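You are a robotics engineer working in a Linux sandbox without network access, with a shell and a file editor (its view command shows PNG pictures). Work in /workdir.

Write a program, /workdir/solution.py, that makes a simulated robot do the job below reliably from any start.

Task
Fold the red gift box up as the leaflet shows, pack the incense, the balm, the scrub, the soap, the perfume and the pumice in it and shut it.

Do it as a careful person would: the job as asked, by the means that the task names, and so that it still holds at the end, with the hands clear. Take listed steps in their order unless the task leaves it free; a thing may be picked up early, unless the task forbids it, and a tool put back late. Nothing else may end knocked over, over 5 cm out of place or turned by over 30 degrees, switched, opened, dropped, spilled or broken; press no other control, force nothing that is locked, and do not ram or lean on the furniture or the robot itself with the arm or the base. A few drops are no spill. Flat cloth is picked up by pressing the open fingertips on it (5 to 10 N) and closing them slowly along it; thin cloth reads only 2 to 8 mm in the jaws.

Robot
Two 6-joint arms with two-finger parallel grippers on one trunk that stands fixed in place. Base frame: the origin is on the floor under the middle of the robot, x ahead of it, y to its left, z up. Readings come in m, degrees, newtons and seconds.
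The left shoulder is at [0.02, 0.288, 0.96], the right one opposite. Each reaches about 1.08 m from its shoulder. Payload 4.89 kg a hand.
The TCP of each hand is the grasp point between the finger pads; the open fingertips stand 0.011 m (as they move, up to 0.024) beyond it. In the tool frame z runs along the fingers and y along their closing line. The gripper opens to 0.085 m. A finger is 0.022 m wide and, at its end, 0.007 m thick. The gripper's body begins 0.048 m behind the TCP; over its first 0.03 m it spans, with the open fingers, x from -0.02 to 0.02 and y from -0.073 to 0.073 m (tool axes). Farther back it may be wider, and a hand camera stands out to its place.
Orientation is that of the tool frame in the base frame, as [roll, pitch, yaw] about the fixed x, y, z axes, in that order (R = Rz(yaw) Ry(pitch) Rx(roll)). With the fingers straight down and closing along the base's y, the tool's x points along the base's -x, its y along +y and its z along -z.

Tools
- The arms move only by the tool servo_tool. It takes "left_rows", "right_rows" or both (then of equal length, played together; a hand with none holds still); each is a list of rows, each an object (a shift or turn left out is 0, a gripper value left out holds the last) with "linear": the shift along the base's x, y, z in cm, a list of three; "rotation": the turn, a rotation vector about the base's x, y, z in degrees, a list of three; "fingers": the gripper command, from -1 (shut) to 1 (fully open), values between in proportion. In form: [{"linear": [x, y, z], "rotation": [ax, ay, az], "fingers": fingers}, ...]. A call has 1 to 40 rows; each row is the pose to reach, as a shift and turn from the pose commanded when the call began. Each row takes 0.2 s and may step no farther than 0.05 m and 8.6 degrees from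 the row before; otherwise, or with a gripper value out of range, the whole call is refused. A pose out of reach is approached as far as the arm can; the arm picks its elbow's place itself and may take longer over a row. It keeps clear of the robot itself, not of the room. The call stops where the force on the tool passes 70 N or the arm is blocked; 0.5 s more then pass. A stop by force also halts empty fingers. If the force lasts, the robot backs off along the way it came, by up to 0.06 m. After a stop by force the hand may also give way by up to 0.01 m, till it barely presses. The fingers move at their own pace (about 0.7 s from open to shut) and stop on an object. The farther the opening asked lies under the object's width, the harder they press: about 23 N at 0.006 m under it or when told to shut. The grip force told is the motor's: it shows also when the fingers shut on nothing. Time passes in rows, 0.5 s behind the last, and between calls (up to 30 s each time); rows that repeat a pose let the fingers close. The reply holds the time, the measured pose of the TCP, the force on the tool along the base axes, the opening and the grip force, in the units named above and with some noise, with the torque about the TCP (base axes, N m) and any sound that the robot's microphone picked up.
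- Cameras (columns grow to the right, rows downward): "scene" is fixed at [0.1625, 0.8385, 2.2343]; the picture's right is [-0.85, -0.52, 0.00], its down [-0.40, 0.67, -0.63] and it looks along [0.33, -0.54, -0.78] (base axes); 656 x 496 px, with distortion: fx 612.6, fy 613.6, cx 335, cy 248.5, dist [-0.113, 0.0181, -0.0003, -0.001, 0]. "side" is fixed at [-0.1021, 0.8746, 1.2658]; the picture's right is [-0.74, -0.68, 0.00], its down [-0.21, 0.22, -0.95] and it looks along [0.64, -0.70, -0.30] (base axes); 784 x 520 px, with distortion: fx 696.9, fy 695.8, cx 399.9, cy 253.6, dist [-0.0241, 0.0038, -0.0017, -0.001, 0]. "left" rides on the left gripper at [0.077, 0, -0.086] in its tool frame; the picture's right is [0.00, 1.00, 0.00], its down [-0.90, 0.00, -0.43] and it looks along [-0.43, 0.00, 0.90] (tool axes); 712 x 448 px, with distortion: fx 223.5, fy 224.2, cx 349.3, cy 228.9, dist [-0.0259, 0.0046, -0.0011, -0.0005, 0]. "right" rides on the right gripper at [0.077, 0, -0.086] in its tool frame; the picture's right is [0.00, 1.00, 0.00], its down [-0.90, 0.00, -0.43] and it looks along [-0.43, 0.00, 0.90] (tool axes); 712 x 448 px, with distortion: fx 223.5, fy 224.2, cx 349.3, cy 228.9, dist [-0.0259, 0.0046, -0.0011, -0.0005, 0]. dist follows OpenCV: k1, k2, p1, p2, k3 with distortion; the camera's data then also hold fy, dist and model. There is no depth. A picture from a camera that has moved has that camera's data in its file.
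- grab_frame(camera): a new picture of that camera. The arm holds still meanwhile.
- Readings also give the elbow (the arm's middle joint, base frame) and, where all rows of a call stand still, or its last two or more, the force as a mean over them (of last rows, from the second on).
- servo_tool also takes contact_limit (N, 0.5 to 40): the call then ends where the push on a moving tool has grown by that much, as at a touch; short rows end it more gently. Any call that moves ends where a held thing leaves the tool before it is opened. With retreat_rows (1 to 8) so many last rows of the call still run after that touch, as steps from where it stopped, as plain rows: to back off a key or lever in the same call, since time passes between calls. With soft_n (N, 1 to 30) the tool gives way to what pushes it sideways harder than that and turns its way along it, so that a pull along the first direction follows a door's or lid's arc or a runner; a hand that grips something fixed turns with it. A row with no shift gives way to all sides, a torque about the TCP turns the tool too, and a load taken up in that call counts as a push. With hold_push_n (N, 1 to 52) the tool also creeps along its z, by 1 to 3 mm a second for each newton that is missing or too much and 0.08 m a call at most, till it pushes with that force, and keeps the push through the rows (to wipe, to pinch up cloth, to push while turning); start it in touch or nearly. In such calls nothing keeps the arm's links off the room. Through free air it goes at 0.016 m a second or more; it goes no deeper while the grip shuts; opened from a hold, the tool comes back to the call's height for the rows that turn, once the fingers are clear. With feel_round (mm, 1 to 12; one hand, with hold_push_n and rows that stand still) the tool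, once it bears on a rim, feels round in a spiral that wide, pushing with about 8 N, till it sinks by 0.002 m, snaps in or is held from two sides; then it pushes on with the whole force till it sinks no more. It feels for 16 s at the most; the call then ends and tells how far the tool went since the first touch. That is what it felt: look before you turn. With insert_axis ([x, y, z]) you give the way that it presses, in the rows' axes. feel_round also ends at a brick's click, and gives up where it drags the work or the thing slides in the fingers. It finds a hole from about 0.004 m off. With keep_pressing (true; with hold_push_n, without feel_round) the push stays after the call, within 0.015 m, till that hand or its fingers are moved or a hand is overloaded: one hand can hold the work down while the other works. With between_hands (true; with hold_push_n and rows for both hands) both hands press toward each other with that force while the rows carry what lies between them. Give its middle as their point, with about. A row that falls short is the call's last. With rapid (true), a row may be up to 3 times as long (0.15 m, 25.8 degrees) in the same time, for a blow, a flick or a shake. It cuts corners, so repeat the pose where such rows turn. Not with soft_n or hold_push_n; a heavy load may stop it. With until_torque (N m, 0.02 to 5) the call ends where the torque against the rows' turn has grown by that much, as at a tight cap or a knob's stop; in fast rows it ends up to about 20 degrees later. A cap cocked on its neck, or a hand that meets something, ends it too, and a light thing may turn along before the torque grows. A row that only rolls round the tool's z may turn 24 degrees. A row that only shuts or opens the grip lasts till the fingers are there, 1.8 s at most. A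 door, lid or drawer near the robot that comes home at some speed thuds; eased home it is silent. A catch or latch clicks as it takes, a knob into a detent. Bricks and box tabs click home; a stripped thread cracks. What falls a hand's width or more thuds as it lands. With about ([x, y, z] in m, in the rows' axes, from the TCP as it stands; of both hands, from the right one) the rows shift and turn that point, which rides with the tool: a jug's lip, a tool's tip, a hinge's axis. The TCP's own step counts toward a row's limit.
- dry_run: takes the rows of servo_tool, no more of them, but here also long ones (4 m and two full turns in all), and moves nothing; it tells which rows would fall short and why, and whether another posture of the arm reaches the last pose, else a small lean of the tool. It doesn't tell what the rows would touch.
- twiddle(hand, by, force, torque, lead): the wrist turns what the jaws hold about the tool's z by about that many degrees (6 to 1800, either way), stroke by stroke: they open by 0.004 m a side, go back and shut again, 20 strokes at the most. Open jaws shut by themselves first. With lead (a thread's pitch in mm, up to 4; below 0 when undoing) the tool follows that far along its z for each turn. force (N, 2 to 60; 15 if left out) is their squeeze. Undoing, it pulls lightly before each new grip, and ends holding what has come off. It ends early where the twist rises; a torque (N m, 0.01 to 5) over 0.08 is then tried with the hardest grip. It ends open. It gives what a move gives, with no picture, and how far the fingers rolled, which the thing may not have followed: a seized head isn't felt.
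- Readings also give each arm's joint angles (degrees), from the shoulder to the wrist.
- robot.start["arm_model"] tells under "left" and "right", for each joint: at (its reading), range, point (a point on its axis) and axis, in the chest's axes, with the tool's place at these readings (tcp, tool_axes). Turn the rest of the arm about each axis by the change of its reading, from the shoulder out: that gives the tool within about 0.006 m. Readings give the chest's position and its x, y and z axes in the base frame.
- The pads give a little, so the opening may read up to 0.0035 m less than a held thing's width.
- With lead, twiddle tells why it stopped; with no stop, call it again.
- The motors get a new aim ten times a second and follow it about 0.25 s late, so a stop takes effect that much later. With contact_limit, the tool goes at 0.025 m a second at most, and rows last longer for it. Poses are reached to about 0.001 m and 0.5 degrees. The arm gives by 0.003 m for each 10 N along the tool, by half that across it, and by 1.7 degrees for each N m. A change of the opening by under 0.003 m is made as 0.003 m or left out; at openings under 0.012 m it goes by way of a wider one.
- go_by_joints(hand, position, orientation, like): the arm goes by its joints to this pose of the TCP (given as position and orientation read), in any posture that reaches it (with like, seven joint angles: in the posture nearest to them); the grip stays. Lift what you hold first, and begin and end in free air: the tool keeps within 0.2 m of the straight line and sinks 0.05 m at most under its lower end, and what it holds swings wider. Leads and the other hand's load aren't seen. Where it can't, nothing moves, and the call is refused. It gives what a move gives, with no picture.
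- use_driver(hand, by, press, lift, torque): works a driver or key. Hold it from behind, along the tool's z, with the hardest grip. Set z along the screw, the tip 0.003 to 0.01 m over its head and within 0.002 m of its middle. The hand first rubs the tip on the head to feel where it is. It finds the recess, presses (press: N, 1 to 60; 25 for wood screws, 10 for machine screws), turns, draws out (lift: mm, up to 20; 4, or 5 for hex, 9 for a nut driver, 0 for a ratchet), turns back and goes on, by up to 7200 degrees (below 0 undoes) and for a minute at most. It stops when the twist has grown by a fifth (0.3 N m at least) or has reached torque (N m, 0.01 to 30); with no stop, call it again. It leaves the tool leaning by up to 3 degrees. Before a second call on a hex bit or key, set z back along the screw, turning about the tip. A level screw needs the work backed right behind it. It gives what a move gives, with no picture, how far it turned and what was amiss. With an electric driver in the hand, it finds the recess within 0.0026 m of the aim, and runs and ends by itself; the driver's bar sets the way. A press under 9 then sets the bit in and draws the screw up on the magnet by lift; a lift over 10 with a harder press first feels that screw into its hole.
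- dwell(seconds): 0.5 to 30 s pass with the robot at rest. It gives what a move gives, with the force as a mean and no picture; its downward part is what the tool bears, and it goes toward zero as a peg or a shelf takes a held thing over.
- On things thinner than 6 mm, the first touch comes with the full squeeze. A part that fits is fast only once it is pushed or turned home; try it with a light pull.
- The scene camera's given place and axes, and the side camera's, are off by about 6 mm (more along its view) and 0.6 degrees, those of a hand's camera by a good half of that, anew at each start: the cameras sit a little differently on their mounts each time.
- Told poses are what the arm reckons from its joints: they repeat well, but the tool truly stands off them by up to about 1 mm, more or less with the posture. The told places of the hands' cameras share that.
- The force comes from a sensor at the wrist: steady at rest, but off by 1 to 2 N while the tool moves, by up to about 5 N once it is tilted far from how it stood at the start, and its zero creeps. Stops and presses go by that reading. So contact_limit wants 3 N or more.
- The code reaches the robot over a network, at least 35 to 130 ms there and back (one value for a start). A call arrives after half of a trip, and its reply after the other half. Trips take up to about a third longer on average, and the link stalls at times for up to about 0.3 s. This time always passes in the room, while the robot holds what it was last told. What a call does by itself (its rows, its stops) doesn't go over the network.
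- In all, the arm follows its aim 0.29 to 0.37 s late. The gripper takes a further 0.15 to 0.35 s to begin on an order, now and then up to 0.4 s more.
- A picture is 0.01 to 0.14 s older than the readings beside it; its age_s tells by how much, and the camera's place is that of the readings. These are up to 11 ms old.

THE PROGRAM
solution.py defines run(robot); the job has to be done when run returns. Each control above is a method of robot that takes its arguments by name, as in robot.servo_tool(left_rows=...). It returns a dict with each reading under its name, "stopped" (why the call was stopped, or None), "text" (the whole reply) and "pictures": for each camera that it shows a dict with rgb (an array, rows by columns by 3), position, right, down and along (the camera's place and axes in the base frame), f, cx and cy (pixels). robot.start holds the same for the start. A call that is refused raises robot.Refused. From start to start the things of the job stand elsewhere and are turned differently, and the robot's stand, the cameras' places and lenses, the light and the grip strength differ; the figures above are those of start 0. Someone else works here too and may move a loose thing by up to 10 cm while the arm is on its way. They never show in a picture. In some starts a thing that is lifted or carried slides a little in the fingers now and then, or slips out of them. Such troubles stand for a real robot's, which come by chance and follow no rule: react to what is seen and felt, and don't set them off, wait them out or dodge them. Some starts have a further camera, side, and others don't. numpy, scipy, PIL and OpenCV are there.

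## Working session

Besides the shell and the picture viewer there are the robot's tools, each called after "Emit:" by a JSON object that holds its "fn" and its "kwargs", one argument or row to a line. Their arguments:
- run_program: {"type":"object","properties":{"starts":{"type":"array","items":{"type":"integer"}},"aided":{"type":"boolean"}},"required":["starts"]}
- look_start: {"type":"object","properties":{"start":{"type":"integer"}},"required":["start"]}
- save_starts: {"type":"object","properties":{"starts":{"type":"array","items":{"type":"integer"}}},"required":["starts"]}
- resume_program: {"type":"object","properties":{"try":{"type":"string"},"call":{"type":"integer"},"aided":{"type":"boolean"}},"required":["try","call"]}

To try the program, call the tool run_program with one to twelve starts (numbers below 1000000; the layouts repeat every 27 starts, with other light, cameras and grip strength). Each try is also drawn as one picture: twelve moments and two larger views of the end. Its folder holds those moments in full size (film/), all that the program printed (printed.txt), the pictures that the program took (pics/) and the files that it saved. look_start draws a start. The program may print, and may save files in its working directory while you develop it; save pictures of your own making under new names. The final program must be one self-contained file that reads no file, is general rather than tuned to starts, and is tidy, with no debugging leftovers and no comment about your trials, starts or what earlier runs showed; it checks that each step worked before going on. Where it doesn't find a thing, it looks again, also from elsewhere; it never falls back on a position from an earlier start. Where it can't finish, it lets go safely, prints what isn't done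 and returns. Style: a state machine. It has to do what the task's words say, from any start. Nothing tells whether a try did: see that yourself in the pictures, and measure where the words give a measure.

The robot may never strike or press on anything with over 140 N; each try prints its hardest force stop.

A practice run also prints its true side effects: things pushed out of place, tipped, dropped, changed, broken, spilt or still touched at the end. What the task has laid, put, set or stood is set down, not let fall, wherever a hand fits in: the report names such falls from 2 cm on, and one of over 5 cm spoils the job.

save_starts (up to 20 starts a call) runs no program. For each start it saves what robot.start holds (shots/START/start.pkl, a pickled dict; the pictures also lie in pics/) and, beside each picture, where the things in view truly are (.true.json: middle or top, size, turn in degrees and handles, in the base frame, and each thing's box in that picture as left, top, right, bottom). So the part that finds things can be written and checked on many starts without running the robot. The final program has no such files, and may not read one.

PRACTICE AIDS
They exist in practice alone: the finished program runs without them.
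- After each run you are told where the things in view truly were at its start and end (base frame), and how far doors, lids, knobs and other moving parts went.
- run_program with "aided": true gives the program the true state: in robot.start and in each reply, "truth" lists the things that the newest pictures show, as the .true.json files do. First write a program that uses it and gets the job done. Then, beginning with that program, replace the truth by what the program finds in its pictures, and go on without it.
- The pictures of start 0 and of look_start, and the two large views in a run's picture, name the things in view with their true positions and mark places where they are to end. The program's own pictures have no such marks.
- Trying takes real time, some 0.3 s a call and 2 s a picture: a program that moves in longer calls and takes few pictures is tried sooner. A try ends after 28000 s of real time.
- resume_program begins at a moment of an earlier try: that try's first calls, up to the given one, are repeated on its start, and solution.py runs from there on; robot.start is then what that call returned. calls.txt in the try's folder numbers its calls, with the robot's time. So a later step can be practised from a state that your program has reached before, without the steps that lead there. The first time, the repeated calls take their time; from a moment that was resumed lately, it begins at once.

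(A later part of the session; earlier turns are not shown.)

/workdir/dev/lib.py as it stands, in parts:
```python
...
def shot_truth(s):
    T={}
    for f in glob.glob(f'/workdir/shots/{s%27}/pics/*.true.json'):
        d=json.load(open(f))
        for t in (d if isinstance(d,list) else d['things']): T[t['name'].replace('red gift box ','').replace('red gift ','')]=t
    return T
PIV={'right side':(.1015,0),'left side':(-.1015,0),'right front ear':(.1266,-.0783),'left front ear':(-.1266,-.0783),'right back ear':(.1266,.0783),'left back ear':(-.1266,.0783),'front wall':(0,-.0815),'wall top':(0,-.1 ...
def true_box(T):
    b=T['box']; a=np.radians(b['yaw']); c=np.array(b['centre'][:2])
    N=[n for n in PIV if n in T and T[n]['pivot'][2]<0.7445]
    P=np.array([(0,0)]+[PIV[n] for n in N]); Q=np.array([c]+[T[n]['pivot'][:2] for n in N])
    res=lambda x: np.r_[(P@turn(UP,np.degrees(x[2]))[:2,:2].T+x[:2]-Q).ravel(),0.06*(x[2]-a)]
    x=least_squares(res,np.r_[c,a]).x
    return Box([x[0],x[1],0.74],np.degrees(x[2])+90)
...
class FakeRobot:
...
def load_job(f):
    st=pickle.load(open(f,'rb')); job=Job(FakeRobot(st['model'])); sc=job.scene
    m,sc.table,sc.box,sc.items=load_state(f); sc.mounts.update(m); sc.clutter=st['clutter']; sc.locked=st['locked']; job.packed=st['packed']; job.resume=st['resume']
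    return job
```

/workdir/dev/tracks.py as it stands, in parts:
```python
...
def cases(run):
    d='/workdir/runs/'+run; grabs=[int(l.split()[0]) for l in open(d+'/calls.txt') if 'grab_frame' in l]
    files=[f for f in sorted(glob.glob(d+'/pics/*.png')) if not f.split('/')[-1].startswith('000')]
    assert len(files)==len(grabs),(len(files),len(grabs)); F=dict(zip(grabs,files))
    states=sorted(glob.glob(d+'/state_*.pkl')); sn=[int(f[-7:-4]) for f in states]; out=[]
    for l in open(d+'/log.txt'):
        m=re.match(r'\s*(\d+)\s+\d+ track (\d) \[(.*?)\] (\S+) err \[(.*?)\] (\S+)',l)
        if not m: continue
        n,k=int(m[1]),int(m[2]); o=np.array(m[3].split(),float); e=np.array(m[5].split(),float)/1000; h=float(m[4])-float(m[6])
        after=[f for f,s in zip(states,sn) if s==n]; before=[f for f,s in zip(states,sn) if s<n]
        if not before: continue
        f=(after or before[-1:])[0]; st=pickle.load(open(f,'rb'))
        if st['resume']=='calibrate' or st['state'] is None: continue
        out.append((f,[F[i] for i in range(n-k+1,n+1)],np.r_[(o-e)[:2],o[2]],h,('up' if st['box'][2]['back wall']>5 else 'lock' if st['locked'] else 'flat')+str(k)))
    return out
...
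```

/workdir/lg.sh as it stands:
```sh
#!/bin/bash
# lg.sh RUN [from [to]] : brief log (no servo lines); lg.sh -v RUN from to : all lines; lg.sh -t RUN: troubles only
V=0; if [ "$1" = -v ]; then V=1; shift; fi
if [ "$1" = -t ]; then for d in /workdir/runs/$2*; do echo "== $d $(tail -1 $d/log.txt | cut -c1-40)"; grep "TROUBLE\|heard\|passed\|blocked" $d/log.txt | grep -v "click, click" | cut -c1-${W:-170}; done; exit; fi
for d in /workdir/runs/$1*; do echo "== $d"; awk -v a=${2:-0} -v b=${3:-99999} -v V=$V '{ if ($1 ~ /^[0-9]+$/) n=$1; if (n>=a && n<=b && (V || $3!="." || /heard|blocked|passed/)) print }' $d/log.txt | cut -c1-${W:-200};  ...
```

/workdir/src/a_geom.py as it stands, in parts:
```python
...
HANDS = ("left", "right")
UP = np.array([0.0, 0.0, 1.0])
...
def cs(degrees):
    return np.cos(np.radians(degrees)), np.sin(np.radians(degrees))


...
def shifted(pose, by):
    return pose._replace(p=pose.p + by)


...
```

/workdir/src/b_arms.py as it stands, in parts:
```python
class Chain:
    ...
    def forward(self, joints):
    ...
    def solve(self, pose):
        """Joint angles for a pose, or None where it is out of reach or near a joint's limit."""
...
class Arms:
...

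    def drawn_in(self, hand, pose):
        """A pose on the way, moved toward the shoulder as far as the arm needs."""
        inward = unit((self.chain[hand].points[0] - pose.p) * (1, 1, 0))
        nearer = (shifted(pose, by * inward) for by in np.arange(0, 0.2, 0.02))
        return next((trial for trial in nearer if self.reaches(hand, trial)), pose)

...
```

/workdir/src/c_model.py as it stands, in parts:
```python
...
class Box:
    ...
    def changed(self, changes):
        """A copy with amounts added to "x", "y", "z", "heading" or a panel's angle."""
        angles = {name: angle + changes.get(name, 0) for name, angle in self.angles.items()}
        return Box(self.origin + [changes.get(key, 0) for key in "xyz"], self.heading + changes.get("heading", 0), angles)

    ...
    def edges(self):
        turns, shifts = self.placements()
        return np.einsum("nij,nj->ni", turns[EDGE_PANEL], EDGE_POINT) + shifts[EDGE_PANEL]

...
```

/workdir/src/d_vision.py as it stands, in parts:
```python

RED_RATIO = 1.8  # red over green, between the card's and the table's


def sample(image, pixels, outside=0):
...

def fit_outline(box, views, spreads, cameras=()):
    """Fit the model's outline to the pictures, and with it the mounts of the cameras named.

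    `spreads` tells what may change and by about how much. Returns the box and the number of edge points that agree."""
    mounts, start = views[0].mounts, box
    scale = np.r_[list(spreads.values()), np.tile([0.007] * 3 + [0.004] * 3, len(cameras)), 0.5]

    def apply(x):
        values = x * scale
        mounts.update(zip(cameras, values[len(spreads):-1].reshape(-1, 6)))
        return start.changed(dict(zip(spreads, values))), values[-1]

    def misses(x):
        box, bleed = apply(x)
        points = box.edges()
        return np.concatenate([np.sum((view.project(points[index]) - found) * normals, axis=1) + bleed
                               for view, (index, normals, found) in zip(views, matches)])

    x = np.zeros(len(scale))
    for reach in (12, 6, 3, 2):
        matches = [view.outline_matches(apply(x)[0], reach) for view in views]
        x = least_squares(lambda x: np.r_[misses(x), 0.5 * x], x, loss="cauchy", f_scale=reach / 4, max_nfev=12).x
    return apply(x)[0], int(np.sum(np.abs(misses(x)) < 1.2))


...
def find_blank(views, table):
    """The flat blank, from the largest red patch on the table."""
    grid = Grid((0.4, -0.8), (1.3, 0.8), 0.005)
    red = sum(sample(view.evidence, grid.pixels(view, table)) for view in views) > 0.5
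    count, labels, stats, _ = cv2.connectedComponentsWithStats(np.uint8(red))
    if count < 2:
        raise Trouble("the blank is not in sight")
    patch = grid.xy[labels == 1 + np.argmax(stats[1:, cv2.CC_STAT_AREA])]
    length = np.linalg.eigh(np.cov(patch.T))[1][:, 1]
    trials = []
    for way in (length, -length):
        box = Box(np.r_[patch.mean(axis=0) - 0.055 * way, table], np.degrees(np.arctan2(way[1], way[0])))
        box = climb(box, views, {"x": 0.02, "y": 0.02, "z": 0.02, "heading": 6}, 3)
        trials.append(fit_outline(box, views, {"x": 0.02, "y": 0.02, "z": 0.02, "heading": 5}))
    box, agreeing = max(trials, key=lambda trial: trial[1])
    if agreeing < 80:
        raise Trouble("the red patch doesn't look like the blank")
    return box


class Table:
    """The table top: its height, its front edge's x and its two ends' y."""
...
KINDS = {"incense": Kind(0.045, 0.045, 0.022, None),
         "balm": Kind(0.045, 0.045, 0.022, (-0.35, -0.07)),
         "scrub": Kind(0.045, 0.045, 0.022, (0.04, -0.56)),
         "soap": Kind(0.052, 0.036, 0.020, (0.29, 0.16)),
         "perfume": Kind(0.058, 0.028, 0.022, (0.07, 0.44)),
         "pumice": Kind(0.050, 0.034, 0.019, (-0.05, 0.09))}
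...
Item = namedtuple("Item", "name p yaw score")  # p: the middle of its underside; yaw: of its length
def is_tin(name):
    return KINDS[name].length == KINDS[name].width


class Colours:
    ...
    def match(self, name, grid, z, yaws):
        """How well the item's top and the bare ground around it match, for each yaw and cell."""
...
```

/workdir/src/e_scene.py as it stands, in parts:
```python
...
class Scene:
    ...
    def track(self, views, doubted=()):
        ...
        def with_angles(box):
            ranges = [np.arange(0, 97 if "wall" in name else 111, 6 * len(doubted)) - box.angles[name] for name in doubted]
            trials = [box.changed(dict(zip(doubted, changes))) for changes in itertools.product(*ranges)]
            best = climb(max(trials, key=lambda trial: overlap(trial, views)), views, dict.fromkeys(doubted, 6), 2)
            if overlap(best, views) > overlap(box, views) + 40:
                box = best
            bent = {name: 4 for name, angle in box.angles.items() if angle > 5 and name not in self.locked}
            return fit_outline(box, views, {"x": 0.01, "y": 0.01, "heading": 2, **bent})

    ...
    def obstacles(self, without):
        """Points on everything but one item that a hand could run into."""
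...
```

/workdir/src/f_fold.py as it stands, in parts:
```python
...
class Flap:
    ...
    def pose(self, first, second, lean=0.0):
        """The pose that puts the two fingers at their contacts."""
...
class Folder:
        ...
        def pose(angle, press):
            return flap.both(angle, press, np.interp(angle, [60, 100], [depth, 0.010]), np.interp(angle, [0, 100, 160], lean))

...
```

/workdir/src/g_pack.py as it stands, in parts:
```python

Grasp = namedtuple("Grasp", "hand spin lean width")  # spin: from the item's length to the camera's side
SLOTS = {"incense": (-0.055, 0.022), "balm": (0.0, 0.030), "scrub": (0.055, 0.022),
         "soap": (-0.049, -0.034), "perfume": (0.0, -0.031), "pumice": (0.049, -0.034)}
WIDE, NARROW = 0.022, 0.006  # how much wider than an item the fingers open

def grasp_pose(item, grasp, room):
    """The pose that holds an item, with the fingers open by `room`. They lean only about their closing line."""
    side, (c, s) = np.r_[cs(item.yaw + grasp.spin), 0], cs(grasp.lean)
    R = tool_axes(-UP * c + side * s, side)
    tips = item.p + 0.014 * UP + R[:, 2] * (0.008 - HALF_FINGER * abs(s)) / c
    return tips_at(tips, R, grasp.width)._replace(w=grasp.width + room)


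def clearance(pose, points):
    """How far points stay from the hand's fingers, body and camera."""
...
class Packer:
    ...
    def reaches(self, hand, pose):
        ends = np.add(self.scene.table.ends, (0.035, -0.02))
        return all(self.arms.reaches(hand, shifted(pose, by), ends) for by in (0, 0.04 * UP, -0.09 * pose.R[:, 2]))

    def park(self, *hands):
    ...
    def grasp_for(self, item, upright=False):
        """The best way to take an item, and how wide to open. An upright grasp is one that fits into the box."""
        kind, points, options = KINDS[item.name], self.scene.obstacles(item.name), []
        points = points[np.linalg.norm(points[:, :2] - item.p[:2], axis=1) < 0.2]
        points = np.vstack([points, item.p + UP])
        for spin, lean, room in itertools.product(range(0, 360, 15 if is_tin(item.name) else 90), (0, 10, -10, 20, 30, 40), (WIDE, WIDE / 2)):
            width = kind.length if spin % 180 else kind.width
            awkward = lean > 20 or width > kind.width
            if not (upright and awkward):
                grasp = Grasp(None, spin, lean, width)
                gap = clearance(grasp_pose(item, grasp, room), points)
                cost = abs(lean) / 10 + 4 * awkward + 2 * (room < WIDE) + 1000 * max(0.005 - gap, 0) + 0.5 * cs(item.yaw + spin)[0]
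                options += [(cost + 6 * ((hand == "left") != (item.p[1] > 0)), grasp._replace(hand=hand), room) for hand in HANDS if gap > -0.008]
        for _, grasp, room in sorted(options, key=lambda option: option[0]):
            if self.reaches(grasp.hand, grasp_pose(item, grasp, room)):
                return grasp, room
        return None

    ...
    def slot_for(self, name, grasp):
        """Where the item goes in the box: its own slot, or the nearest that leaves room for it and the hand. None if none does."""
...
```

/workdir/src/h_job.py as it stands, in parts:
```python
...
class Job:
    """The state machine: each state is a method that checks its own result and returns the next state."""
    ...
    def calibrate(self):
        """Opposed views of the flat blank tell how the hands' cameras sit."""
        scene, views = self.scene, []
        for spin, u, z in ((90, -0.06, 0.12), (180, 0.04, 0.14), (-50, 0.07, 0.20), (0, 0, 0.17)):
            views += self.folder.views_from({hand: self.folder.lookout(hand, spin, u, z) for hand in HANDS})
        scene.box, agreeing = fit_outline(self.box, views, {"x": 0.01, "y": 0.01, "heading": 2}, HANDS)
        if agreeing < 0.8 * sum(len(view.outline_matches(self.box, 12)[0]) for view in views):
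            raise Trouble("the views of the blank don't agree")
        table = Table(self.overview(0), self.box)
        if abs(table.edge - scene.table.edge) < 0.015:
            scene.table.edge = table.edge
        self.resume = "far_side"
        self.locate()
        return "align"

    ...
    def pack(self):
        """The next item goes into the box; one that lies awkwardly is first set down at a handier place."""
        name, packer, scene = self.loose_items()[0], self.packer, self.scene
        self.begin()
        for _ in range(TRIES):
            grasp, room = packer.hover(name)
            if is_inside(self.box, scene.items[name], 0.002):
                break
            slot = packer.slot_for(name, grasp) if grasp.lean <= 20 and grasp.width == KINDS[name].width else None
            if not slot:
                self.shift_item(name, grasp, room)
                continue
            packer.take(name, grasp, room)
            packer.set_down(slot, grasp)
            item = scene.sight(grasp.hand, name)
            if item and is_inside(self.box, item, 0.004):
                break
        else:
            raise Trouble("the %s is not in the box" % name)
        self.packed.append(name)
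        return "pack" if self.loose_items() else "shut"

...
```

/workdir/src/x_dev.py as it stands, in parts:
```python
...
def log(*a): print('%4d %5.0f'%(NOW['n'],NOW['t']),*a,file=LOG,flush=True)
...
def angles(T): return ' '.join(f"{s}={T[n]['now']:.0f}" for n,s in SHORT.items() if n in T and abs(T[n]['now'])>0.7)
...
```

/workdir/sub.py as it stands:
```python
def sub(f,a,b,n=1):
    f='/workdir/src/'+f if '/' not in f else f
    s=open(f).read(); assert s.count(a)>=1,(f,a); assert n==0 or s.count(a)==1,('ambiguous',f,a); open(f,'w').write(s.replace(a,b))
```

```bash
cd /workdir && W=190 ./lg.sh 044_start14 | tail -90; W=190 ./lg.sh 044_start20 | tail -50
```

```text
 156   338 track 1 [0.6368 0.0444 0.7401] -88.7 err [1.2 1.  0.1] 0.34 n53 mv 2.3 near front ear=0/-13 far front ear=0/-6 
 170   379 track 2 [0.6362 0.0429 0.7401] -89.0 err [ 0.1 -0.4  0.1] 0.13 n157 mv 2.5 near front ear=89/87 far side=75/70 far front ear=89/88 
 170   379 STATE -> front_wall 
 174   388 track 1 [0.636  0.043  0.7401] -88.9 err [-0.2 -0.4  0.1] 0.26 n91 mv 0.3 far side=75/70 
 190   424 track 2 [0.6371 0.0425 0.7401] -88.9 err [ 0.1 -0.3  0.1] 0.15 n149 mv 1.2 front wall=47/44 far side=75/70 
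 190   424 STATE -> lock 
 195   433 track 1 [0.6364 0.0413 0.7401] -88.7 err [-0.5 -1.1  0.1] -0.09 n70 mv 1.6 far side=75/92 
 223   498   . lean_on<seat_tabs r F[ 9.  4. 35.] w0.0 wt=80 iw=100  heard: click, click
 231   512 STATE -> far_wing 
 234   517 track 2 [0.6409 0.0406 0.7401] -88.0 err [ 0.9 -0.4  0.1] -0.15 n141 mv 7.8 far wing=1/0 
 239   529 track 1 [0.6407 0.0406 0.7401] -88.0 err [0.5 0.  0.1] -0.04 n74 mv 0.2  
 257   571 track 2 [0.6415 0.0406 0.7401] -88.3 err [ 0.8 -0.   0.1] -0.14 n139 mv 1.1 far wing=98/95 
 257   571 STATE -> near_wing 
 262   582 track 1 [0.6415 0.0407 0.7401] -88.3 err [0.9 0.1 0.1] -0.15 n60 mv 0.1  
 270   603 track 2 [0.6419 0.0402 0.7401] -88.1 err [ 0.9 -0.3  0.1] -0.14 n127 mv 1.2 near wing=94/91 
 270   603 STATE -> flap 
 275   614 track 1 [0.6414 0.0407 0.7401] -88.0 err [0.1 0.1 0.1] 0.06 n49 mv 0.8  
 292   647 track 2 [0.6421 0.0401 0.7401] -88.1 err [ 0.7 -0.6  0.1] -0.03 n106 mv 1.1 flap=54/51 
 292   647 STATE -> back_wall 
 296   656 track 1 [0.6419 0.041  0.7401] -88.1 err [0.3 0.4 0.1] 0.03 n39 mv 0.9  
 305   689 track 2 [0.6435 0.0411 0.7401] -87.7 err [ 1.3 -0.7  0.1] 0.59 n184 mv 3.5 back wall=32/40 
 305   689 STATE -> survey 
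 308   692 track 2 [0.6434 0.0411 0.7401] -87.7 err [ 1.2 -0.7  0.1] 0.57 n190 mv 0.2 back wall=32/40 
 311   696 track 2 [0.6415 0.0417 0.7401] -88.4 err [-0.9 -0.1  0.1] -0.19 n149 mv 5.3 back wall=32/40 
 312   696 items 12.1s table 0.7401 0.581 [-0.65   0.554] 
           balm [0.694 0.299 0.74 ] 0 s0.90 err [-1. -1.] 0 
           scrub [0.769 0.364 0.74 ] 0 s0.75 err [-1. -1.] 0 
           soap [ 0.786 -0.416  0.74 ] 93 s0.76 err [-0. -1.] -1 
           perfume [ 0.651 -0.388  0.74 ] 168 s0.58 err [ 0. -0.] 0 
           incense [0.86 0.31 0.74] 0 s0.88 err [-3. -4.] 0 
           pumice [ 1.037 -0.284  0.74 ] 80 s0.73 err [-2. -1.] -2
 312   696 STATE -> align {'left': [-2.5, -7.9, -3.5, 2.2, -3.1, 2.7], 'right': [-5.9, -0.7, 2.6, -0.4, 1.8, 4.5]}
 323   725 track 2 [0.7002 0.0395 0.7401] -89.4 err [-0.9 -0.7  0.1] -0.28 n307 mv 2.2  
 323   725 STATE -> pack 
 325   730 sight incense [0.863 0.313 0.74 ] 0 s0.90 err [-0. -1.] 0 uv [-0.165 -0.272  0.   ] 0.6s
 325   730 hover incense (Grasp(hand='left', spin=180, lean=10, width=0.045), 0.022) 2.4s
 325   730 slot (array([-0.055,  0.022,  0.003]), -179) 0.2s
 336   756 set incense {'name': 'incense', 'centre': [0.756, 0.018, 0.754], 'size': [0.045, 0.045, 0.022], 'yaw': -49.0, 'tilt': 0, 'foot_top_z': [0.743, 0.765]}
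 337   756 sight incense [0.755 0.018 0.743] 0 s0.88 err [-1. -0.] 0 uv [-0.055  0.022  0.003] 0.6s
 337   756 STATE -> pack 
 341   764 track 2 [0.7002 0.0396 0.7401] -89.3 err [-0.9 -0.6  0.1] -0.20 n312 mv 0.4  
 343   768 sight balm [0.695 0.3   0.74 ] 0 s0.89 err [-0.  0.] 0 uv [ 0.002 -0.26   0.   ] 0.5s
 343   768 hover balm (Grasp(hand='left', spin=180, lean=10, width=0.045), 0.022) 2.0s
 343   768 slot (array([0.   , 0.03 , 0.003]), -179) 0.1s
 354   794 set balm {'name': 'balm', 'centre': [0.702, 0.01, 0.754], 'size': [0.045, 0.045, 0.022], 'yaw': -169.0, 'tilt': 0, 'foot_top_z': [0.743, 0.765]}
 355   794 sight balm [0.7   0.01  0.743] 0 s0.71 err [-2. -0.] 0 uv [0.    0.03  0.003] 0.8s
 355   794 STATE -> pack 
 359   802 track 2 [0.7003 0.0396 0.7401] -89.3 err [-0.8 -0.7  0.1] -0.19 n316 mv 0.2  
 361   806 sight scrub [0.77  0.365 0.74 ] 0 s0.78 err [ 0. -0.] 0 uv [-0.074 -0.324  0.   ] 0.7s
 361   806 hover scrub (Grasp(hand='left', spin=180, lean=10, width=0.045), 0.022) 2.1s
 361   806 slot (array([0.055, 0.022, 0.003]), -179) 0.1s
 372   832 set scrub {'name': 'scrub', 'centre': [0.646, 0.018, 0.754], 'size': [0.045, 0.045, 0.022], 'yaw': -37.0, 'tilt': 0, 'foot_top_z': [0.743, 0.765]}
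 373   832 sight scrub [0.644 0.017 0.743] 0 s0.80 err [-2. -1.] 0 uv [0.057 0.022 0.003] 0.6s
 373   832 STATE -> pack 
 377   840 track 2 [0.7005 0.0395 0.7401] -89.4 err [-0.6 -0.8  0.1] -0.25 n308 mv 0.3  
 379   845 sight soap [ 0.785 -0.416  0.74 ] 93 s0.78 err [-1. -1.] -1 uv [-0.08   0.456  0.   ] 0.7s
 379   845 hover soap (Grasp(hand='right', spin=0, lean=10, width=0.036), 0.022) 2.5s
 379   845 slot (array([-0.049, -0.034,  0.003]), -89) 0.1s
 390   872 set soap {'name': 'soap', 'centre': [0.75, 0.074, 0.753], 'size': [0.052, 0.036, 0.02], 'yaw': 90.0, 'tilt': 0, 'foot_top_z': [0.743, 0.763]}
 391   872 sight soap [0.749 0.074 0.743] 90 s0.69 err [-1.  0.] 0 uv [-0.049 -0.034  0.003] 0.7s
 391   872 STATE -> pack 
 394   877 track 2 [0.7002 0.0396 0.7401] -89.4 err [-1.  -0.7  0.1] -0.26 n309 mv 0.4  
 396   881 sight perfume [ 0.65  -0.388  0.74 ] 168 s0.70 err [-1.  0.] 0 uv [0.055 0.427 0.   ] 0.6s
 396   881 hover perfume (Grasp(hand='right', spin=0, lean=10, width=0.028), 0.022) 2.0s
 396   881 slot (array([-0.   , -0.031,  0.003]), -89) 0.1s
 406   905 set perfume {'name': 'perfume', 'centre': [0.7, 0.071, 0.754], 'size': [0.058, 0.028, 0.022], 'yaw': -90.0, 'tilt': 0, 'foot_top_z': [0.743, 0.765]}
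 407   905 sight perfume [0.7   0.072 0.743] 90 s0.64 err [0. 1.] 0 uv [-0.    -0.032  0.003] 0.8s
 407   905 STATE -> pack 
 410   910 track 2 [0.7004 0.0397 0.7401] -89.4 err [-0.7 -0.6  0.1] -0.27 n319 mv 0.3  
 413   918 sight pumice [ 1.037 -0.283  0.74 ] 81 s0.87 err [-2. -0.] 0 uv [-0.334  0.326  0.   ] 0.6s
 413   918 hover pumice (Grasp(hand='right', spin=270, lean=40, width=0.05), 0.022) 4.1s
 413   918 spot [ 0.9715 -0.2799  0.7401] 111.0 0.1s
 425   948 set pumice {'name': 'pumice', 'centre': [0.973, -0.28, 0.749], 'size': [0.05, 0.034, 0.019], 'yaw': 111.0, 'tilt': 0, 'foot_top_z': [0.74, 0.759]}
 428   958 sight pumice [ 0.972 -0.28   0.74 ] 111 s0.82 err [-1.  0.] 0 uv [-0.269  0.322  0.   ] 0.7s
 428   958 hover pumice (Grasp(hand='right', spin=180, lean=20, width=0.034), 0.022) 4.6s
 428   958 slot (array([ 0.049, -0.034,  0.003]), -269) 0.1s
 438   982 set pumice {'name': 'pumice', 'centre': [0.651, 0.073, 0.752], 'size': [0.05, 0.034, 0.019], 'yaw': 91.0, 'tilt': 0, 'foot_top_z': [0.743, 0.762]}
 439   982 sight pumice [0.651 0.073 0.743] 90 s0.72 err [-0. -0.] -1 uv [ 0.049 -0.034  0.003] 0.7s
 439   982 STATE -> shut 
 442   987 track 2 [0.6992 0.0456 0.7401] -85.6 err [ 0.3 -1.2  0.1] 0.31 n250 mv 19.0 back wall=22/22 lid=-1/-2 
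 467  1053 track 2 [0.699  0.0439 0.7401] -85.3 err [ 0.  -1.5  0.1] 0.61 n159 mv 2.0 back wall=87/12 lid=-81/-3 flap=87/48 
 467  1053 TROUBLE shut the lid stands at -81 degrees -> shut
 470  1056 track 2 [0.699  0.044  0.7401] -85.4 err [ 0.1 -1.3  0.1] 0.54 n259 mv 0.3 back wall=10/12 lid=0/-3 flap=87/48 
 496  1123 track 2 [0.6991 0.0429 0.7401] -85.1 err [-0.2 -1.   0.1] 0.28 n185 mv 1.8 back wall=87/10 lid=-12/-3 flap=87/48 
 496  1123 TROUBLE shut the lid stands at -12 degrees -> shut
 499  1126 track 2 [0.6995 0.0427 0.7401] -85.4 err [ 0.2 -1.2  0.1] 0.01 n252 mv 1.0 back wall=8/10 lid=0/-3 flap=87/48 
 524  1191 track 2 [0.6994 0.0404 0.7401] -85.0 err [ 0.4 -2.   0.1] 0.03 n158 mv 2.6 back wall=87/9 lid=-9/-3 flap=87/48 
 524  1191 TROUBLE shut the lid stands at -9 degrees -> shut
 527  1194 track 2 [0.7002 0.0411 0.7401] -85.3 err [ 1.2 -1.3  0.1] -0.20 n245 mv 1.4 back wall=3/9 lid=6/-3 flap=87/48 
 527  1194 TROUBLE shut the box lies away from its place -> None
 440   960 sight soap [0.803 0.07  0.742] 88 s0.70 err [-1. -0.] -0 uv [-0.049 -0.034  0.003] 0.6s
 440   960 STATE -> pack 
 443   965 track 2 [0.7533 0.0371 0.7394] -90.9 err [-1.8 -1.1 -0.6] 0.31 n273 mv 0.3 back wall=32/27 
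 445   970 sight perfume [ 0.804 -0.507  0.739] 153 s0.71 err [-0.  1.] -1 uv [-0.059  0.544  0.   ] 0.7s
 445   970 hover perfume (Grasp(hand='right', spin=0, lean=-10, width=0.028), 0.022) 2.2s
 445   970 slot (array([ 0.   , -0.031,  0.003]), -91) 0.1s
 455   994 set perfume {'name': 'perfume', 'centre': [0.755, 0.069, 0.754], 'size': [0.058, 0.028, 0.022], 'yaw': -91.0, 'tilt': 0, 'foot_top_z': [0.743, 0.765]}
 456   994 sight perfume [0.755 0.068 0.742] 88 s0.68 err [-0. -1.] -0 uv [-0.001 -0.031  0.003] 0.7s
 456   994 STATE -> pack 
 459   999 track 2 [0.7534 0.0371 0.7394] -90.9 err [-1.8 -1.1 -0.6] 0.31 n271 mv 0.0 back wall=32/27 
 459   999 TROUBLE pack the pumice can't be reached -> survey
 462  1002 track 2 [0.7534 0.0373 0.7394] -90.8 err [-1.7 -1.  -0.6] 0.36 n280 mv 0.3 back wall=32/27 
 465  1006 track 2 [0.7528 0.0382 0.7394] -90.5 err [-2.4 -0.  -0.6] 0.64 n247 mv 1.5 back wall=32/27 
 466  1006 items 2.7s table 0.7394 0.630 [-0.64  0.55] 
           balm [0.754 0.006 0.742] 0 s0.79 err [-1. -1.] 0 
           scrub [0.698 0.016 0.742] 0 s0.84 err [-1. -1.] 0 
           soap [0.803 0.07  0.742] 88 s0.70 err [-2. -0.] -0 
           perfume [0.755 0.068 0.742] 88 s0.68 err [-0. -1.] -0 
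           incense [0.807 0.014 0.742] 0 s0.86 err [ 0. -1.] 0 
           pumice [ 1.027 -0.258  0.739] 87 s0.78 err [-2. -0.] -5
 466  1006 STATE -> align {'left': [-10.7, -4.5, -0.7, 0.5, -3.5, -2.6], 'right': [-4.8, -1.7, 4.6, 0.3, -0.1, -11.2]}
 466  1006 STATE -> pack 
 469  1012 track 2 [0.7532 0.0371 0.7394] -90.9 err [-1.9 -1.2 -0.6] 0.32 n275 mv 1.6 back wall=32/27 
 469  1012 TROUBLE pack the pumice can't be reached -> survey
 472  1015 track 2 [0.7542 0.0372 0.7394] -91.1 err [-0.9 -1.1 -0.6] 0.09 n267 mv 1.3 back wall=32/27 
 475  1018 track 2 [0.752  0.0372 0.7394] -90.6 err [-3.2 -1.1 -0.6] 0.58 n262 mv 2.9 back wall=32/27 
 476  1018 items 2.7s table 0.7394 0.630 [-0.64  0.55] 
           balm [0.754 0.006 0.742] 0 s0.79 err [-1. -1.] 0 
           scrub [0.698 0.016 0.742] 0 s0.84 err [-1. -1.] 0 
           soap [0.803 0.07  0.742] 88 s0.70 err [-2. -0.] -0 
           perfume [0.755 0.068 0.742] 88 s0.68 err [-0. -1.] -0 
           incense [0.807 0.014 0.742] 0 s0.86 err [ 0. -1.] 0 
           pumice [ 1.027 -0.258  0.739] 94 s0.79 err [-2. -0.] 2
 476  1018 STATE -> align {'left': [-10.7, -4.5, -0.7, 0.5, -3.5, -2.6], 'right': [-4.8, -1.7, 4.6, 0.3, -0.1, -11.2]}
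 476  1018 STATE -> pack 
 479  1025 track 2 [0.7534 0.0374 0.7394] -90.9 err [-1.8 -0.9 -0.6] 0.34 n262 mv 1.7 back wall=32/27 
 479  1025 TROUBLE pack the pumice can't be reached -> survey
 482  1028 track 2 [0.7534 0.0373 0.7394] -90.9 err [-1.8 -1.  -0.6] 0.32 n271 mv 0.2 back wall=32/27 
 485  1031 track 2 [0.7534 0.0379 0.7394] -90.7 err [-1.7 -0.4 -0.6] 0.46 n227 mv 1.0 back wall=32/27 
 486  1031 items 2.7s table 0.7394 0.630 [-0.64  0.55] 
           balm [0.754 0.006 0.742] 0 s0.79 err [-1. -1.] 0 
           scrub [0.698 0.016 0.742] 0 s0.84 err [-1. -1.] 0 
           soap [0.803 0.07  0.742] 88 s0.70 err [-2. -0.] -0 
           perfume [0.755 0.068 0.742] 88 s0.68 err [-0. -1.] -0 
           incense [0.807 0.014 0.742] 0 s0.86 err [ 0. -1.] 0 
           pumice [ 1.028 -0.258  0.739] 94 s0.80 err [-1. -0.] 2
 486  1031 STATE -> align {'left': [-10.7, -4.5, -0.7, 0.5, -3.5, -2.6], 'right': [-4.8, -1.7, 4.6, 0.3, -0.1, -11.2]}
 486  1031 STATE -> pack 
 489  1038 track 2 [0.7531 0.0373 0.7394] -90.8 err [-2.  -0.9 -0.6] 0.37 n273 mv 0.9 back wall=32/27 
 489  1038 TROUBLE pack the pumice can't be reached -> None
```

```bash
cd /workdir && cp -r src bak/src4 && python3 - <<'P'
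from sub import sub
# 1 tracking fit
sub('d_vision.py','''def fit_outline(box, views, spreads, cameras=()):
    """Fit the model's outline to the pictures, and with it the mounts of the cameras named.

    `spreads` tells what may change and by about how much. Returns the box and the number of edge points that agree."""''',
'''def fit_outline(box, views, spreads, cameras=(), bleed_spread=0.05):
    """Fit the model's outline to the pictures, and with it the mounts of the cameras named.

    `spreads` tells what may change and by about how much. Returns the box and the number of edge points that agree."""''')
sub('d_vision.py',"len(cameras)), 0.5]","len(cameras)), bleed_spread]")
sub('d_vision.py',"return start.changed(dict(zip(spreads, values))), values[-1]","return start.changed(dict(zip(spreads, values))), BLEED + values[-1]")
sub('d_vision.py','''RED_RATIO = 1.8  # red over green, between the card's and the table's
''','''RED_RATIO = 1.8  # red over green, between the card's and the table's
BLEED = 0.3  # pixels by which blur makes the card look larger
''')
sub('d_vision.py','''{"x": 0.02, "y": 0.02, "z": 0.02, "heading": 5}))''','''{"x": 0.02, "y": 0.02, "z": 0.02, "heading": 5}, bleed_spread=0.5))''')
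sub('h_job.py','''"heading": 2}, HANDS)''','''"heading": 2}, HANDS, bleed_spread=0.5)''')
sub('e_scene.py','''            bent = {name: 4 for name, angle in box.angles.items() if angle > 5 and name not in self.locked}
''','''            bent = {name: 4 if name in doubted else 0.5 for name, angle in box.angles.items() if angle > 5 and name not in self.locked}
''')
# 2 arm links
sub('b_arms.py','''    def drawn_in(self, hand, pose):''','''    def forearm(self, hand, pose):
        """Points along the arm from its elbow to its wrist, at a pose within reach."""
        chain = self.chain[hand]
        points = chain.forward(chain.solve(pose))[2]
        return np.linspace(points[2:-1], points[3:], 12).reshape(-1, 3)

    def drawn_in(self, hand, pose):''')
P
cat > dev/t16.py <<'P'
from lib import *
import re
for d in sorted(glob.glob('/workdir/runs/044_*')):
    states=sorted(glob.glob(d+'/state_*.pkl')); sn=[int(f[-7:-4]) for f in states]; out=[]
    for l in open(d+'/log.txt'):
        m=re.match(r"\s*(\d+)\s+\d+ hover (\w+) \(Grasp\(hand='(\w+)', spin=(\d+), lean=(\S+), width=(\S+)\)",l)
        if not m: continue
        n=int(m[1]); f=[f for f,s in zip(states,sn) if s<n][-1]; job=load_job(f)
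        g=Grasp(m[3],int(m[4]),int(m[5]),float(m[6])); it=job.scene.items[m[2]]; E=cKDTree(job.box.edges())
        def dist(it):
            try: return E.query(job.arms.forearm(g.hand,grasp_pose(it,g,0.02)))[0].min()
            except Exception as e: return -1
        slot=job.packer.slot_for(m[2],g) if job.box.angles['back wall']>5 and g.lean<=20 else None
        out.append('%s%d:%.0f/%.0f'%(m[2][:2],g.lean,1000*dist(it),1000*dist(slot) if slot else 0))
    print(d[-7:],*out)
P
cd dev && python3 t16.py; python3 - <<'P'
import sys; sys.path.insert(0,'/workdir/dev')
from lib import *
job=load_job('/workdir/runs/044_start20/state_456.pkl')
ch=job.arms.chain['right']; p,R,P,A=ch.forward(ch.angles); print(p); print(P); print(A); print(ch.limits)
P
```

```text
_start0 in10:230/0 pe-10:170/0 pu10:182/0 in-10:160/123 ba10:213/139 sc10:278/123 so10:279/133 pe10:268/123 pu10:304/122
_start1 so10:174/0 in10:285/142 ba10:218/139 sc20:257/117 so10:150/133 pe-10:118/141 pu-10:186/134
start14 sc10:181/0 in10:240/142 ba10:213/139 sc10:268/123 so10:228/122 pe10:178/123 pu40:42/0 pu20:-1000/116
start20 sc10:268/0 in-10:268/123 ba10:245/139 sc10:227/123 so10:219/133 pe-10:262/142
start24 in10:183/0 sc10:169/0 pe10:192/0 in10:238/142 ba10:218/139 sc10:290/123 so10:264/122 pe10:204/123 pu10:241/122
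_start4 so10:173/0 in-10:304/123 ba10:273/139 sc10:229/123 so10:189/133 pe10:221/123 pu-10:157/133
_start7 in10:289/0 ba10:231/0 pu10:177/0 in10:230/142 ba-10:152/139 sc-10:155/142 so-10:293/133 so-10:305/133 pe-10:337/139 pu10:243/123
_start9 in10:234/142 ba-10:285/139 sc10:212/123 sc-10:202/142 so-10:230/133 pe10:161/123 pu10:171/123
[ 0.5674 -0.3575  1.0003]
[[ 0.06   -0.42    0.9601]
 [ 0.0796 -0.2834  0.9601]
 [ 0.0889 -0.4171  1.3842]
 [ 0.4506 -0.469   1.2424]
 [ 0.4687 -0.3433  1.2424]
 [ 0.5676 -0.3575  1.1423]]
[[ 0.      0.      1.    ]
 [ 0.1422  0.9898  0.    ]
 [ 0.1422  0.9898  0.    ]
 [-0.1422 -0.9898  0.    ]
 [-0.9898  0.1422  0.0011]
 [-0.001   0.0003 -1.    ]]
[[-170.  170.]
 [ -95.  112.]
 [   2.  164.]
 [ -66.  273.]
 [-170.  170.]
 [-175.  175.]]
```

```bash
cd /workdir && python3 - <<'P'
from sub import sub
sub('g_pack.py','''Grasp = namedtuple("Grasp", "hand spin lean width")  # spin: from the item's length to the camera's side
''','''Grasp = namedtuple("Grasp", "hand spin lean width upright")  # spin: from the item's length to the camera's side
''')
sub('g_pack.py','''        ends = np.add(self.scene.table.ends, (0.035, -0.02))
        return all(self.arms.reaches(hand, shifted(pose, by), ends) for by in (0, 0.04 * UP, -0.09 * pose.R[:, 2]))
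''','''        """Whether the arm gets to a pose and back, clear of the room beyond the table's ends and of the raised lid."""
        arms, ends = self.arms, np.add(self.scene.table.ends, (0.035, -0.02))
        if not all(arms.reaches(hand, shifted(pose, by), ends) for by in (0, 0.04 * UP, -0.09 * pose.R[:, 2])):
            return False
        return cKDTree(self.scene.box.edges()).query(arms.forearm(hand, pose))[0].min() > 0.08
''')
sub('g_pack.py','''        for spin, lean, room in itertools.product(range(0, 360, 15 if is_tin(item.name) else 90), (0, 10, -10, 20, 30, 40), (WIDE, WIDE / 2)):
            width = kind.length if spin % 180 else kind.width
            awkward = lean > 20 or width > kind.width
            if not (upright and awkward):
                grasp = Grasp(None, spin, lean, width)
                gap = clearance(grasp_pose(item, grasp, room), points)
                cost = abs(lean) / 10 + 4 * awkward + 2 * (room < WIDE) + 1000 * max(0.005 - gap, 0) + 0.5 * cs(item.yaw + spin)[0]
                options += [(cost + 6 * ((hand == "left") != (item.p[1] > 0)), grasp._replace(hand=hand), room) for hand in HANDS if gap > -0.008]
''','''        for grasp, room in itertools.product(grasps_of(item.name), (WIDE, WIDE / 2)):
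            gap = clearance(grasp_pose(item, grasp, room), points)
            if gap > -0.008 and (grasp.upright or not upright):
                skewed = grasp.spin % 90 > 0 and not is_tin(item.name)
                cost = abs(grasp.lean) / 10 + 4 * (not grasp.upright) + 3 * skewed + 2 * (room < WIDE)
                cost += 1000 * max(0.005 - gap, 0) + 0.5 * cs(item.yaw + grasp.spin)[0]
                options += [(cost + 6 * ((hand == "left") != (item.p[1] > 0)), grasp._replace(hand=hand), room) for hand in HANDS]
''')
sub('g_pack.py','''        """The best way to take an item, and how wide to open. An upright grasp is one that fits into the box."""
        kind, points, options = KINDS[item.name], self.scene.obstacles(item.name), []
''','''        """The best way to take an item, and how wide to open; None if there is none."""
        points, options = self.scene.obstacles(item.name), []
''')
sub('g_pack.py','''def grasp_pose(item, grasp, room):''','''def grasps_of(name):
    """The ways to hold an item. Only the upright ones fit into the box; the others reach farther."""
    kind = KINDS[name]
    for quarter, skew, lean in itertools.product(range(4), range(-30, 46, 15) if is_tin(name) else (0, -12, 12), range(-30, 41, 10)):
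        width = kind.length if quarter % 2 else kind.width
        yield Grasp(None, 90 * quarter + skew, lean, width, -10 <= lean <= 20 and width == kind.width and (is_tin(name) or not skew))


def grasp_pose(item, grasp, room):''')
sub('h_job.py','''if grasp.lean <= 20 and grasp.width == KINDS[name].width else None''','''if grasp.upright else None''')
P
cat > dev/t17.py <<'P'
from lib import *
from multiprocessing import Pool
TAB=pickle.load(open('/workdir/dev/tables.pkl','rb'))
def setup(s,up):
    T=shot_truth(s); st=pickle.load(open(f'/workdir/shots/{s}/start.pkl','rb'))
    job=Job(FakeRobot(st['arm_model'])); sc=job.scene; sc.box=true_box(T)
    sc.table=Table.__new__(Table); sc.table.z=0.74; sc.table.edge,sc.table.ends=TAB[s][0],list(TAB[s][1]); sc.clutter=np.zeros((0,2))
    sc.items={n:Item(n,np.r_[T[n]['centre'][:2],0.74],T[n]['yaw']%180*(not is_tin(n)),1) for n in KINDS}
    return job
if __name__=='__main__':
    print(TAB)
P
cd dev; python3 t17.py | head -40
```

```text
{2: (np.float64(0.6280737599452855), [np.float64(-0.6020033019892963), np.float64(0.5932792327518224)]), 5: (np.float64(0.5813126764354597), [np.float64(-0.6953285180110546), np.float64(0.49718201909379406)]), 6: (np.float64(0.6288423004471068), [np.float64(-0.541115565717108), np.float64(0.6546141364770512)]), 7: (np.float64(0.5787242809112889), [np.float64(-0.7013442368262702), np.float64(0.493080106034691)]), 12: (np.float64(0.5794813375508072), [np.float64(-0.5564710855015537), np.float64(0.6499068325520128)]), 15: (np.float64(0.5756131788373646), [np.float64(-0.6000501408146699), np.float64(0.6026561380431938)]), 19: (np.float64(0.5819534423643486), [np.float64(-0.596253272837133), np.float64(0.5949259421560754)]), 21: (np.float64(0.6320247560544979), [np.float64(-0.5474920282475462),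 np.float64(0.650404307470826)]), 22: (np.float64(0.5808499474651577), [np.float64(-0.7003161770685316), np.float64(0.4838794968233256)]), 25: (np.float64(0.6283134093522921), [np.float64(-0.7063007079687141), np.float64(0.4971849657506002)]), 26: (np.float64(0.5794554227303897), [np.float64(-0.6015422218330299), np.float64(0.599359979630095)])}
```

```bash
cd /workdir/dev && python3 - <<'P'
from lib import *
for s in range(27):
    T=shot_truth(s); b=true_box(T)
    print(s,b.origin[:2].round(2),round(b.heading),[ (n,t.get('centre') or t.get('top'),t.get('size')) for n,t in T.items() if n not in KINDS and n not in PIV and n!='box'], ' '.join('%s(%.2f,%.2f,%d)'%(n[:2],*T[n]['centre'][:2],T[n]['yaw']%180) for n in KINDS if n in T))
P
grep -h "table 0" ../runs/044*/log.txt | awk '{print $6,$7,$8,$9,$10}' | uniq
```

```text
0 [ 0.83 -0.13] -76 [('inside', [0.83, -0.136, 0.743], [0.176, 0.126])] in(0.76,0.21,153) ba(0.74,0.30,5) sc(0.87,0.36,140) so(0.77,-0.50,177) pe(0.72,-0.35,93) pu(0.66,-0.37,66)
1 [0.77 0.03] -82 [('inside', [0.77, 0.03, 0.743], [0.176, 0.126])] in(0.76,0.38,107) ba(0.68,0.30,108) sc(1.01,0.26,97) so(0.75,-0.35,21) pe(0.99,-0.29,165) pu(0.81,-0.43,99)
2 [0.78 0.01] -93 [('inside', [0.779, 0.005, 0.743], [0.176, 0.126])] in(0.77,0.27,22) ba(0.90,0.39,151) sc(0.95,0.28,92) so(0.77,-0.46,28) pe(0.83,-0.36,36) pu(0.97,-0.35,27)
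3 [0.76 0.05] -85 [('inside', [0.755, 0.045, 0.743], [0.176, 0.126])] in(1.02,0.35,4) ba(0.83,0.37,72) sc(0.91,0.26,23) so(0.93,-0.35,51) pe(0.73,-0.41,136) pu(0.83,-0.41,176)
4 [ 0.77 -0.01] -78 [('inside', [0.766, -0.01, 0.743], [0.176, 0.126])] in(0.94,0.39,78) ba(0.70,0.37,164) sc(0.88,0.30,5) so(0.68,-0.34,0) pe(0.70,-0.47,62) pu(0.94,-0.39,137)
5 [ 0.77 -0.07] -89 [('inside', [0.772, -0.077, 0.743], [0.176, 0.126])] in(0.77,0.18,31) ba(0.66,0.25,162) sc(0.75,0.32,82) so(0.65,-0.47,161) pe(0.74,-0.46,146) pu(0.80,-0.56,115)
6 [0.77 0.03] -84 [('inside', [0.77, 0.027, 0.743], [0.176, 0.126])] in(0.71,0.28,56) ba(0.90,0.32,152) sc(0.99,0.36,143) so(1.00,-0.17,10) pe(0.83,-0.35,66) pu(0.94,-0.33,89)
7 [ 0.82 -0.18] -76 [('inside', [0.816, -0.181, 0.743], [0.176, 0.126])] in(0.72,0.24,87) ba(0.84,0.18,156) sc(0.93,0.12,179) so(0.76,-0.56,129) pe(0.92,-0.57,175) pu(0.63,-0.37,178)
8 [ 0.78 -0.09] 65 [('inside', [0.777, -0.085, 0.743], [0.176, 0.126])] in(0.66,0.14,63) ba(0.77,0.34,97) sc(0.95,0.25,89) so(0.88,-0.48,102) pe(0.71,-0.44,171) pu(0.87,-0.36,62)
9 [ 0.81 -0.02] -120 [('inside', [0.806, -0.02, 0.743], [0.176, 0.126])] in(0.68,0.33,123) ba(0.98,0.34,30) sc(0.87,0.26,32) so(0.73,-0.48,105) pe(0.63,-0.37,173) pu(0.81,-0.41,91)
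10 [ 0.76 -0.05] -88 [('inside', [0.757, -0.05, 0.743], [0.176, 0.126])] in(0.99,0.28,5) ba(0.77,0.20,155) sc(0.85,0.36,100) so(0.67,-0.43,157) pe(0.79,-0.49,81) pu(1.01,-0.38,123)
11 [0.81 0.11] -110 [('inside', [0.809, 0.113, 0.743], [0.176, 0.126])] in(0.80,0.36,13) ba(0.99,0.28,6) sc(0.86,0.45,75) so(0.78,-0.46,3) pe(0.68,-0.26,59) pu(0.94,-0.42,57)
12 [0.79 0.01] -98 [('inside', [0.79, 0.011, 0.743], [0.176, 0.126])] in(0.67,0.27,55) ba(0.87,0.28,48) sc(0.83,0.38,122) so(0.63,-0.37,133) pe(0.95,-0.23,54) pu(0.76,-0.39,142)
13 [ 0.77 -0.12] 94 [('inside', [0.768, -0.117, 0.743], [0.176, 0.126])] in(0.76,0.44,129) ba(0.65,0.37,130) sc(0.88,0.36,138) so(0.63,-0.35,7) pe(0.79,-0.35,33) pu(1.00,-0.41,56)
14 [0.79 0.  ] -79 [('inside', [0.786, 0.002, 0.743], [0.176, 0.126])] in(0.86,0.31,130) ba(0.69,0.30,11) sc(0.77,0.27,143) so(0.79,-0.41,94) pe(0.65,-0.39,168) pu(1.04,-0.28,81)
15 [ 0.8  -0.01] -110 [('inside', [0.804, -0.009, 0.743], [0.176, 0.126]), ('door', [-0.05, -0.672, 0.999], None)] in(0.65,0.29,162) ba(0.72,0.40,130) sc(0.86,0.24,24) so(0.76,-0.42,68) pe(0.96,-0.44,104) pu(0.96,-0.35,0)
16 [ 0.81 -0.03] -82 [('inside', [0.807, -0.036, 0.743], [0.176, 0.126])] in(0.70,0.21,112) ba(0.86,0.27,146) sc(0.91,0.35,92) so(0.72,-0.40,136) pe(1.07,-0.38,165) pu(0.66,-0.32,101)
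17 [0.78 0.06] -99 [('inside', [0.777, 0.056, 0.743], [0.176, 0.126])] in(0.78,0.30,42) ba(0.98,0.27,177) sc(0.91,0.31,162) so(0.90,-0.35,22) pe(0.72,-0.40,54) pu(0.83,-0.35,99)
18 [ 0.76 -0.08] -90 [('inside', [0.758, -0.08, 0.743], [0.176, 0.126])] in(0.83,0.23,176) ba(0.96,0.23,142) sc(0.77,0.16,143) so(0.73,-0.61,157) pe(0.71,-0.47,85) pu(0.81,-0.47,74)
19 [0.83 0.  ] -104 [('inside', [0.827, 0.003, 0.743], [0.176, 0.126])] in(0.99,0.25,44) ba(0.64,0.41,149) sc(0.79,0.41,14) so(0.79,-0.38,30) pe(0.87,-0.47,50) pu(0.68,-0.38,58)
20 [ 0.84 -0.11] -132 [('inside', [0.834, -0.114, 0.743], [0.176, 0.126])] in(0.97,0.34,126) ba(0.89,0.32,69) sc(0.76,0.29,86) so(0.86,-0.43,172) pe(0.80,-0.51,154) pu(1.03,-0.26,92)
21 [0.78 0.07] -76 [('inside', [0.785, 0.065, 0.743], [0.176, 0.126])] in(0.75,0.32,31) ba(0.90,0.31,108) sc(0.76,0.44,33) so(0.71,-0.31,83) pe(0.84,-0.33,137) pu(0.84,-0.44,107)
22 [ 0.75 -0.13] -123 [('inside', [0.746, -0.13, 0.743], [0.176, 0.126])] in(0.85,0.20,19) ba(0.67,0.18,104) sc(0.93,0.09,23) so(0.74,-0.52,115) pe(0.87,-0.38,138) pu(0.90,-0.52,81)
23 [0.83 0.1 ] -111 [('inside', [0.828, 0.103, 0.743], [0.176, 0.126])] in(0.77,0.35,20) ba(1.06,0.42,19) sc(0.96,0.38,1) so(0.79,-0.38,99) pe(0.68,-0.38,118) pu(0.76,-0.28,38)
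24 [0.8  0.02] -88 [('inside', [0.795, 0.014, 0.743], [0.176, 0.126])] in(0.79,0.28,127) ba(0.70,0.30,175) sc(0.63,0.18,138) so(0.68,-0.51,41) pe(0.62,-0.31,104) pu(0.89,-0.46,39)
25 [ 0.81 -0.1 ] -117 [('inside', [0.814, -0.099, 0.743], [0.176, 0.126])] in(0.73,0.22,165) ba(0.94,0.26,127) sc(0.93,0.17,122) so(0.99,-0.26,109) pe(0.72,-0.54,100) pu(0.90,-0.47,67)
26 [0.8  0.05] -111 [('inside', [0.795, 0.05, 0.743], [0.176, 0.126])] in(0.66,0.35,143) ba(1.01,0.28,118) sc(0.92,0.27,68) so(0.68,-0.45,172) pe(0.94,-0.28,120) pu(0.79,-0.33,131)
0.7396 0.635 [-0.651 0.549] 
0.7396 0.631 [-0.651 0.549] 
0.7405 0.630 [-0.552 0.656] 
0.7405 0.632 [-0.552 0.656] 
0.7401 0.578 [-0.65 0.554] 
0.7401 0.581 [-0.65 0.554] 
0.7394 0.631 [-0.64 0.55] 
0.7394 0.630 [-0.64 0.55] 
0.7399 0.584 [-0.645 0.546] 
0.7399 0.581 [-0.645 0.546] 
0.7401 0.639 [-0.598 0.596] 
0.7401 0.632 [-0.598 0.596] 
0.7395 0.580 [-0.711 0.494] 
0.7395 0.582 [-0.711 0.494] 
0.7405 0.577 [-0.65 0.55] 
0.7405 0.582 [-0.65 0.55] 
```

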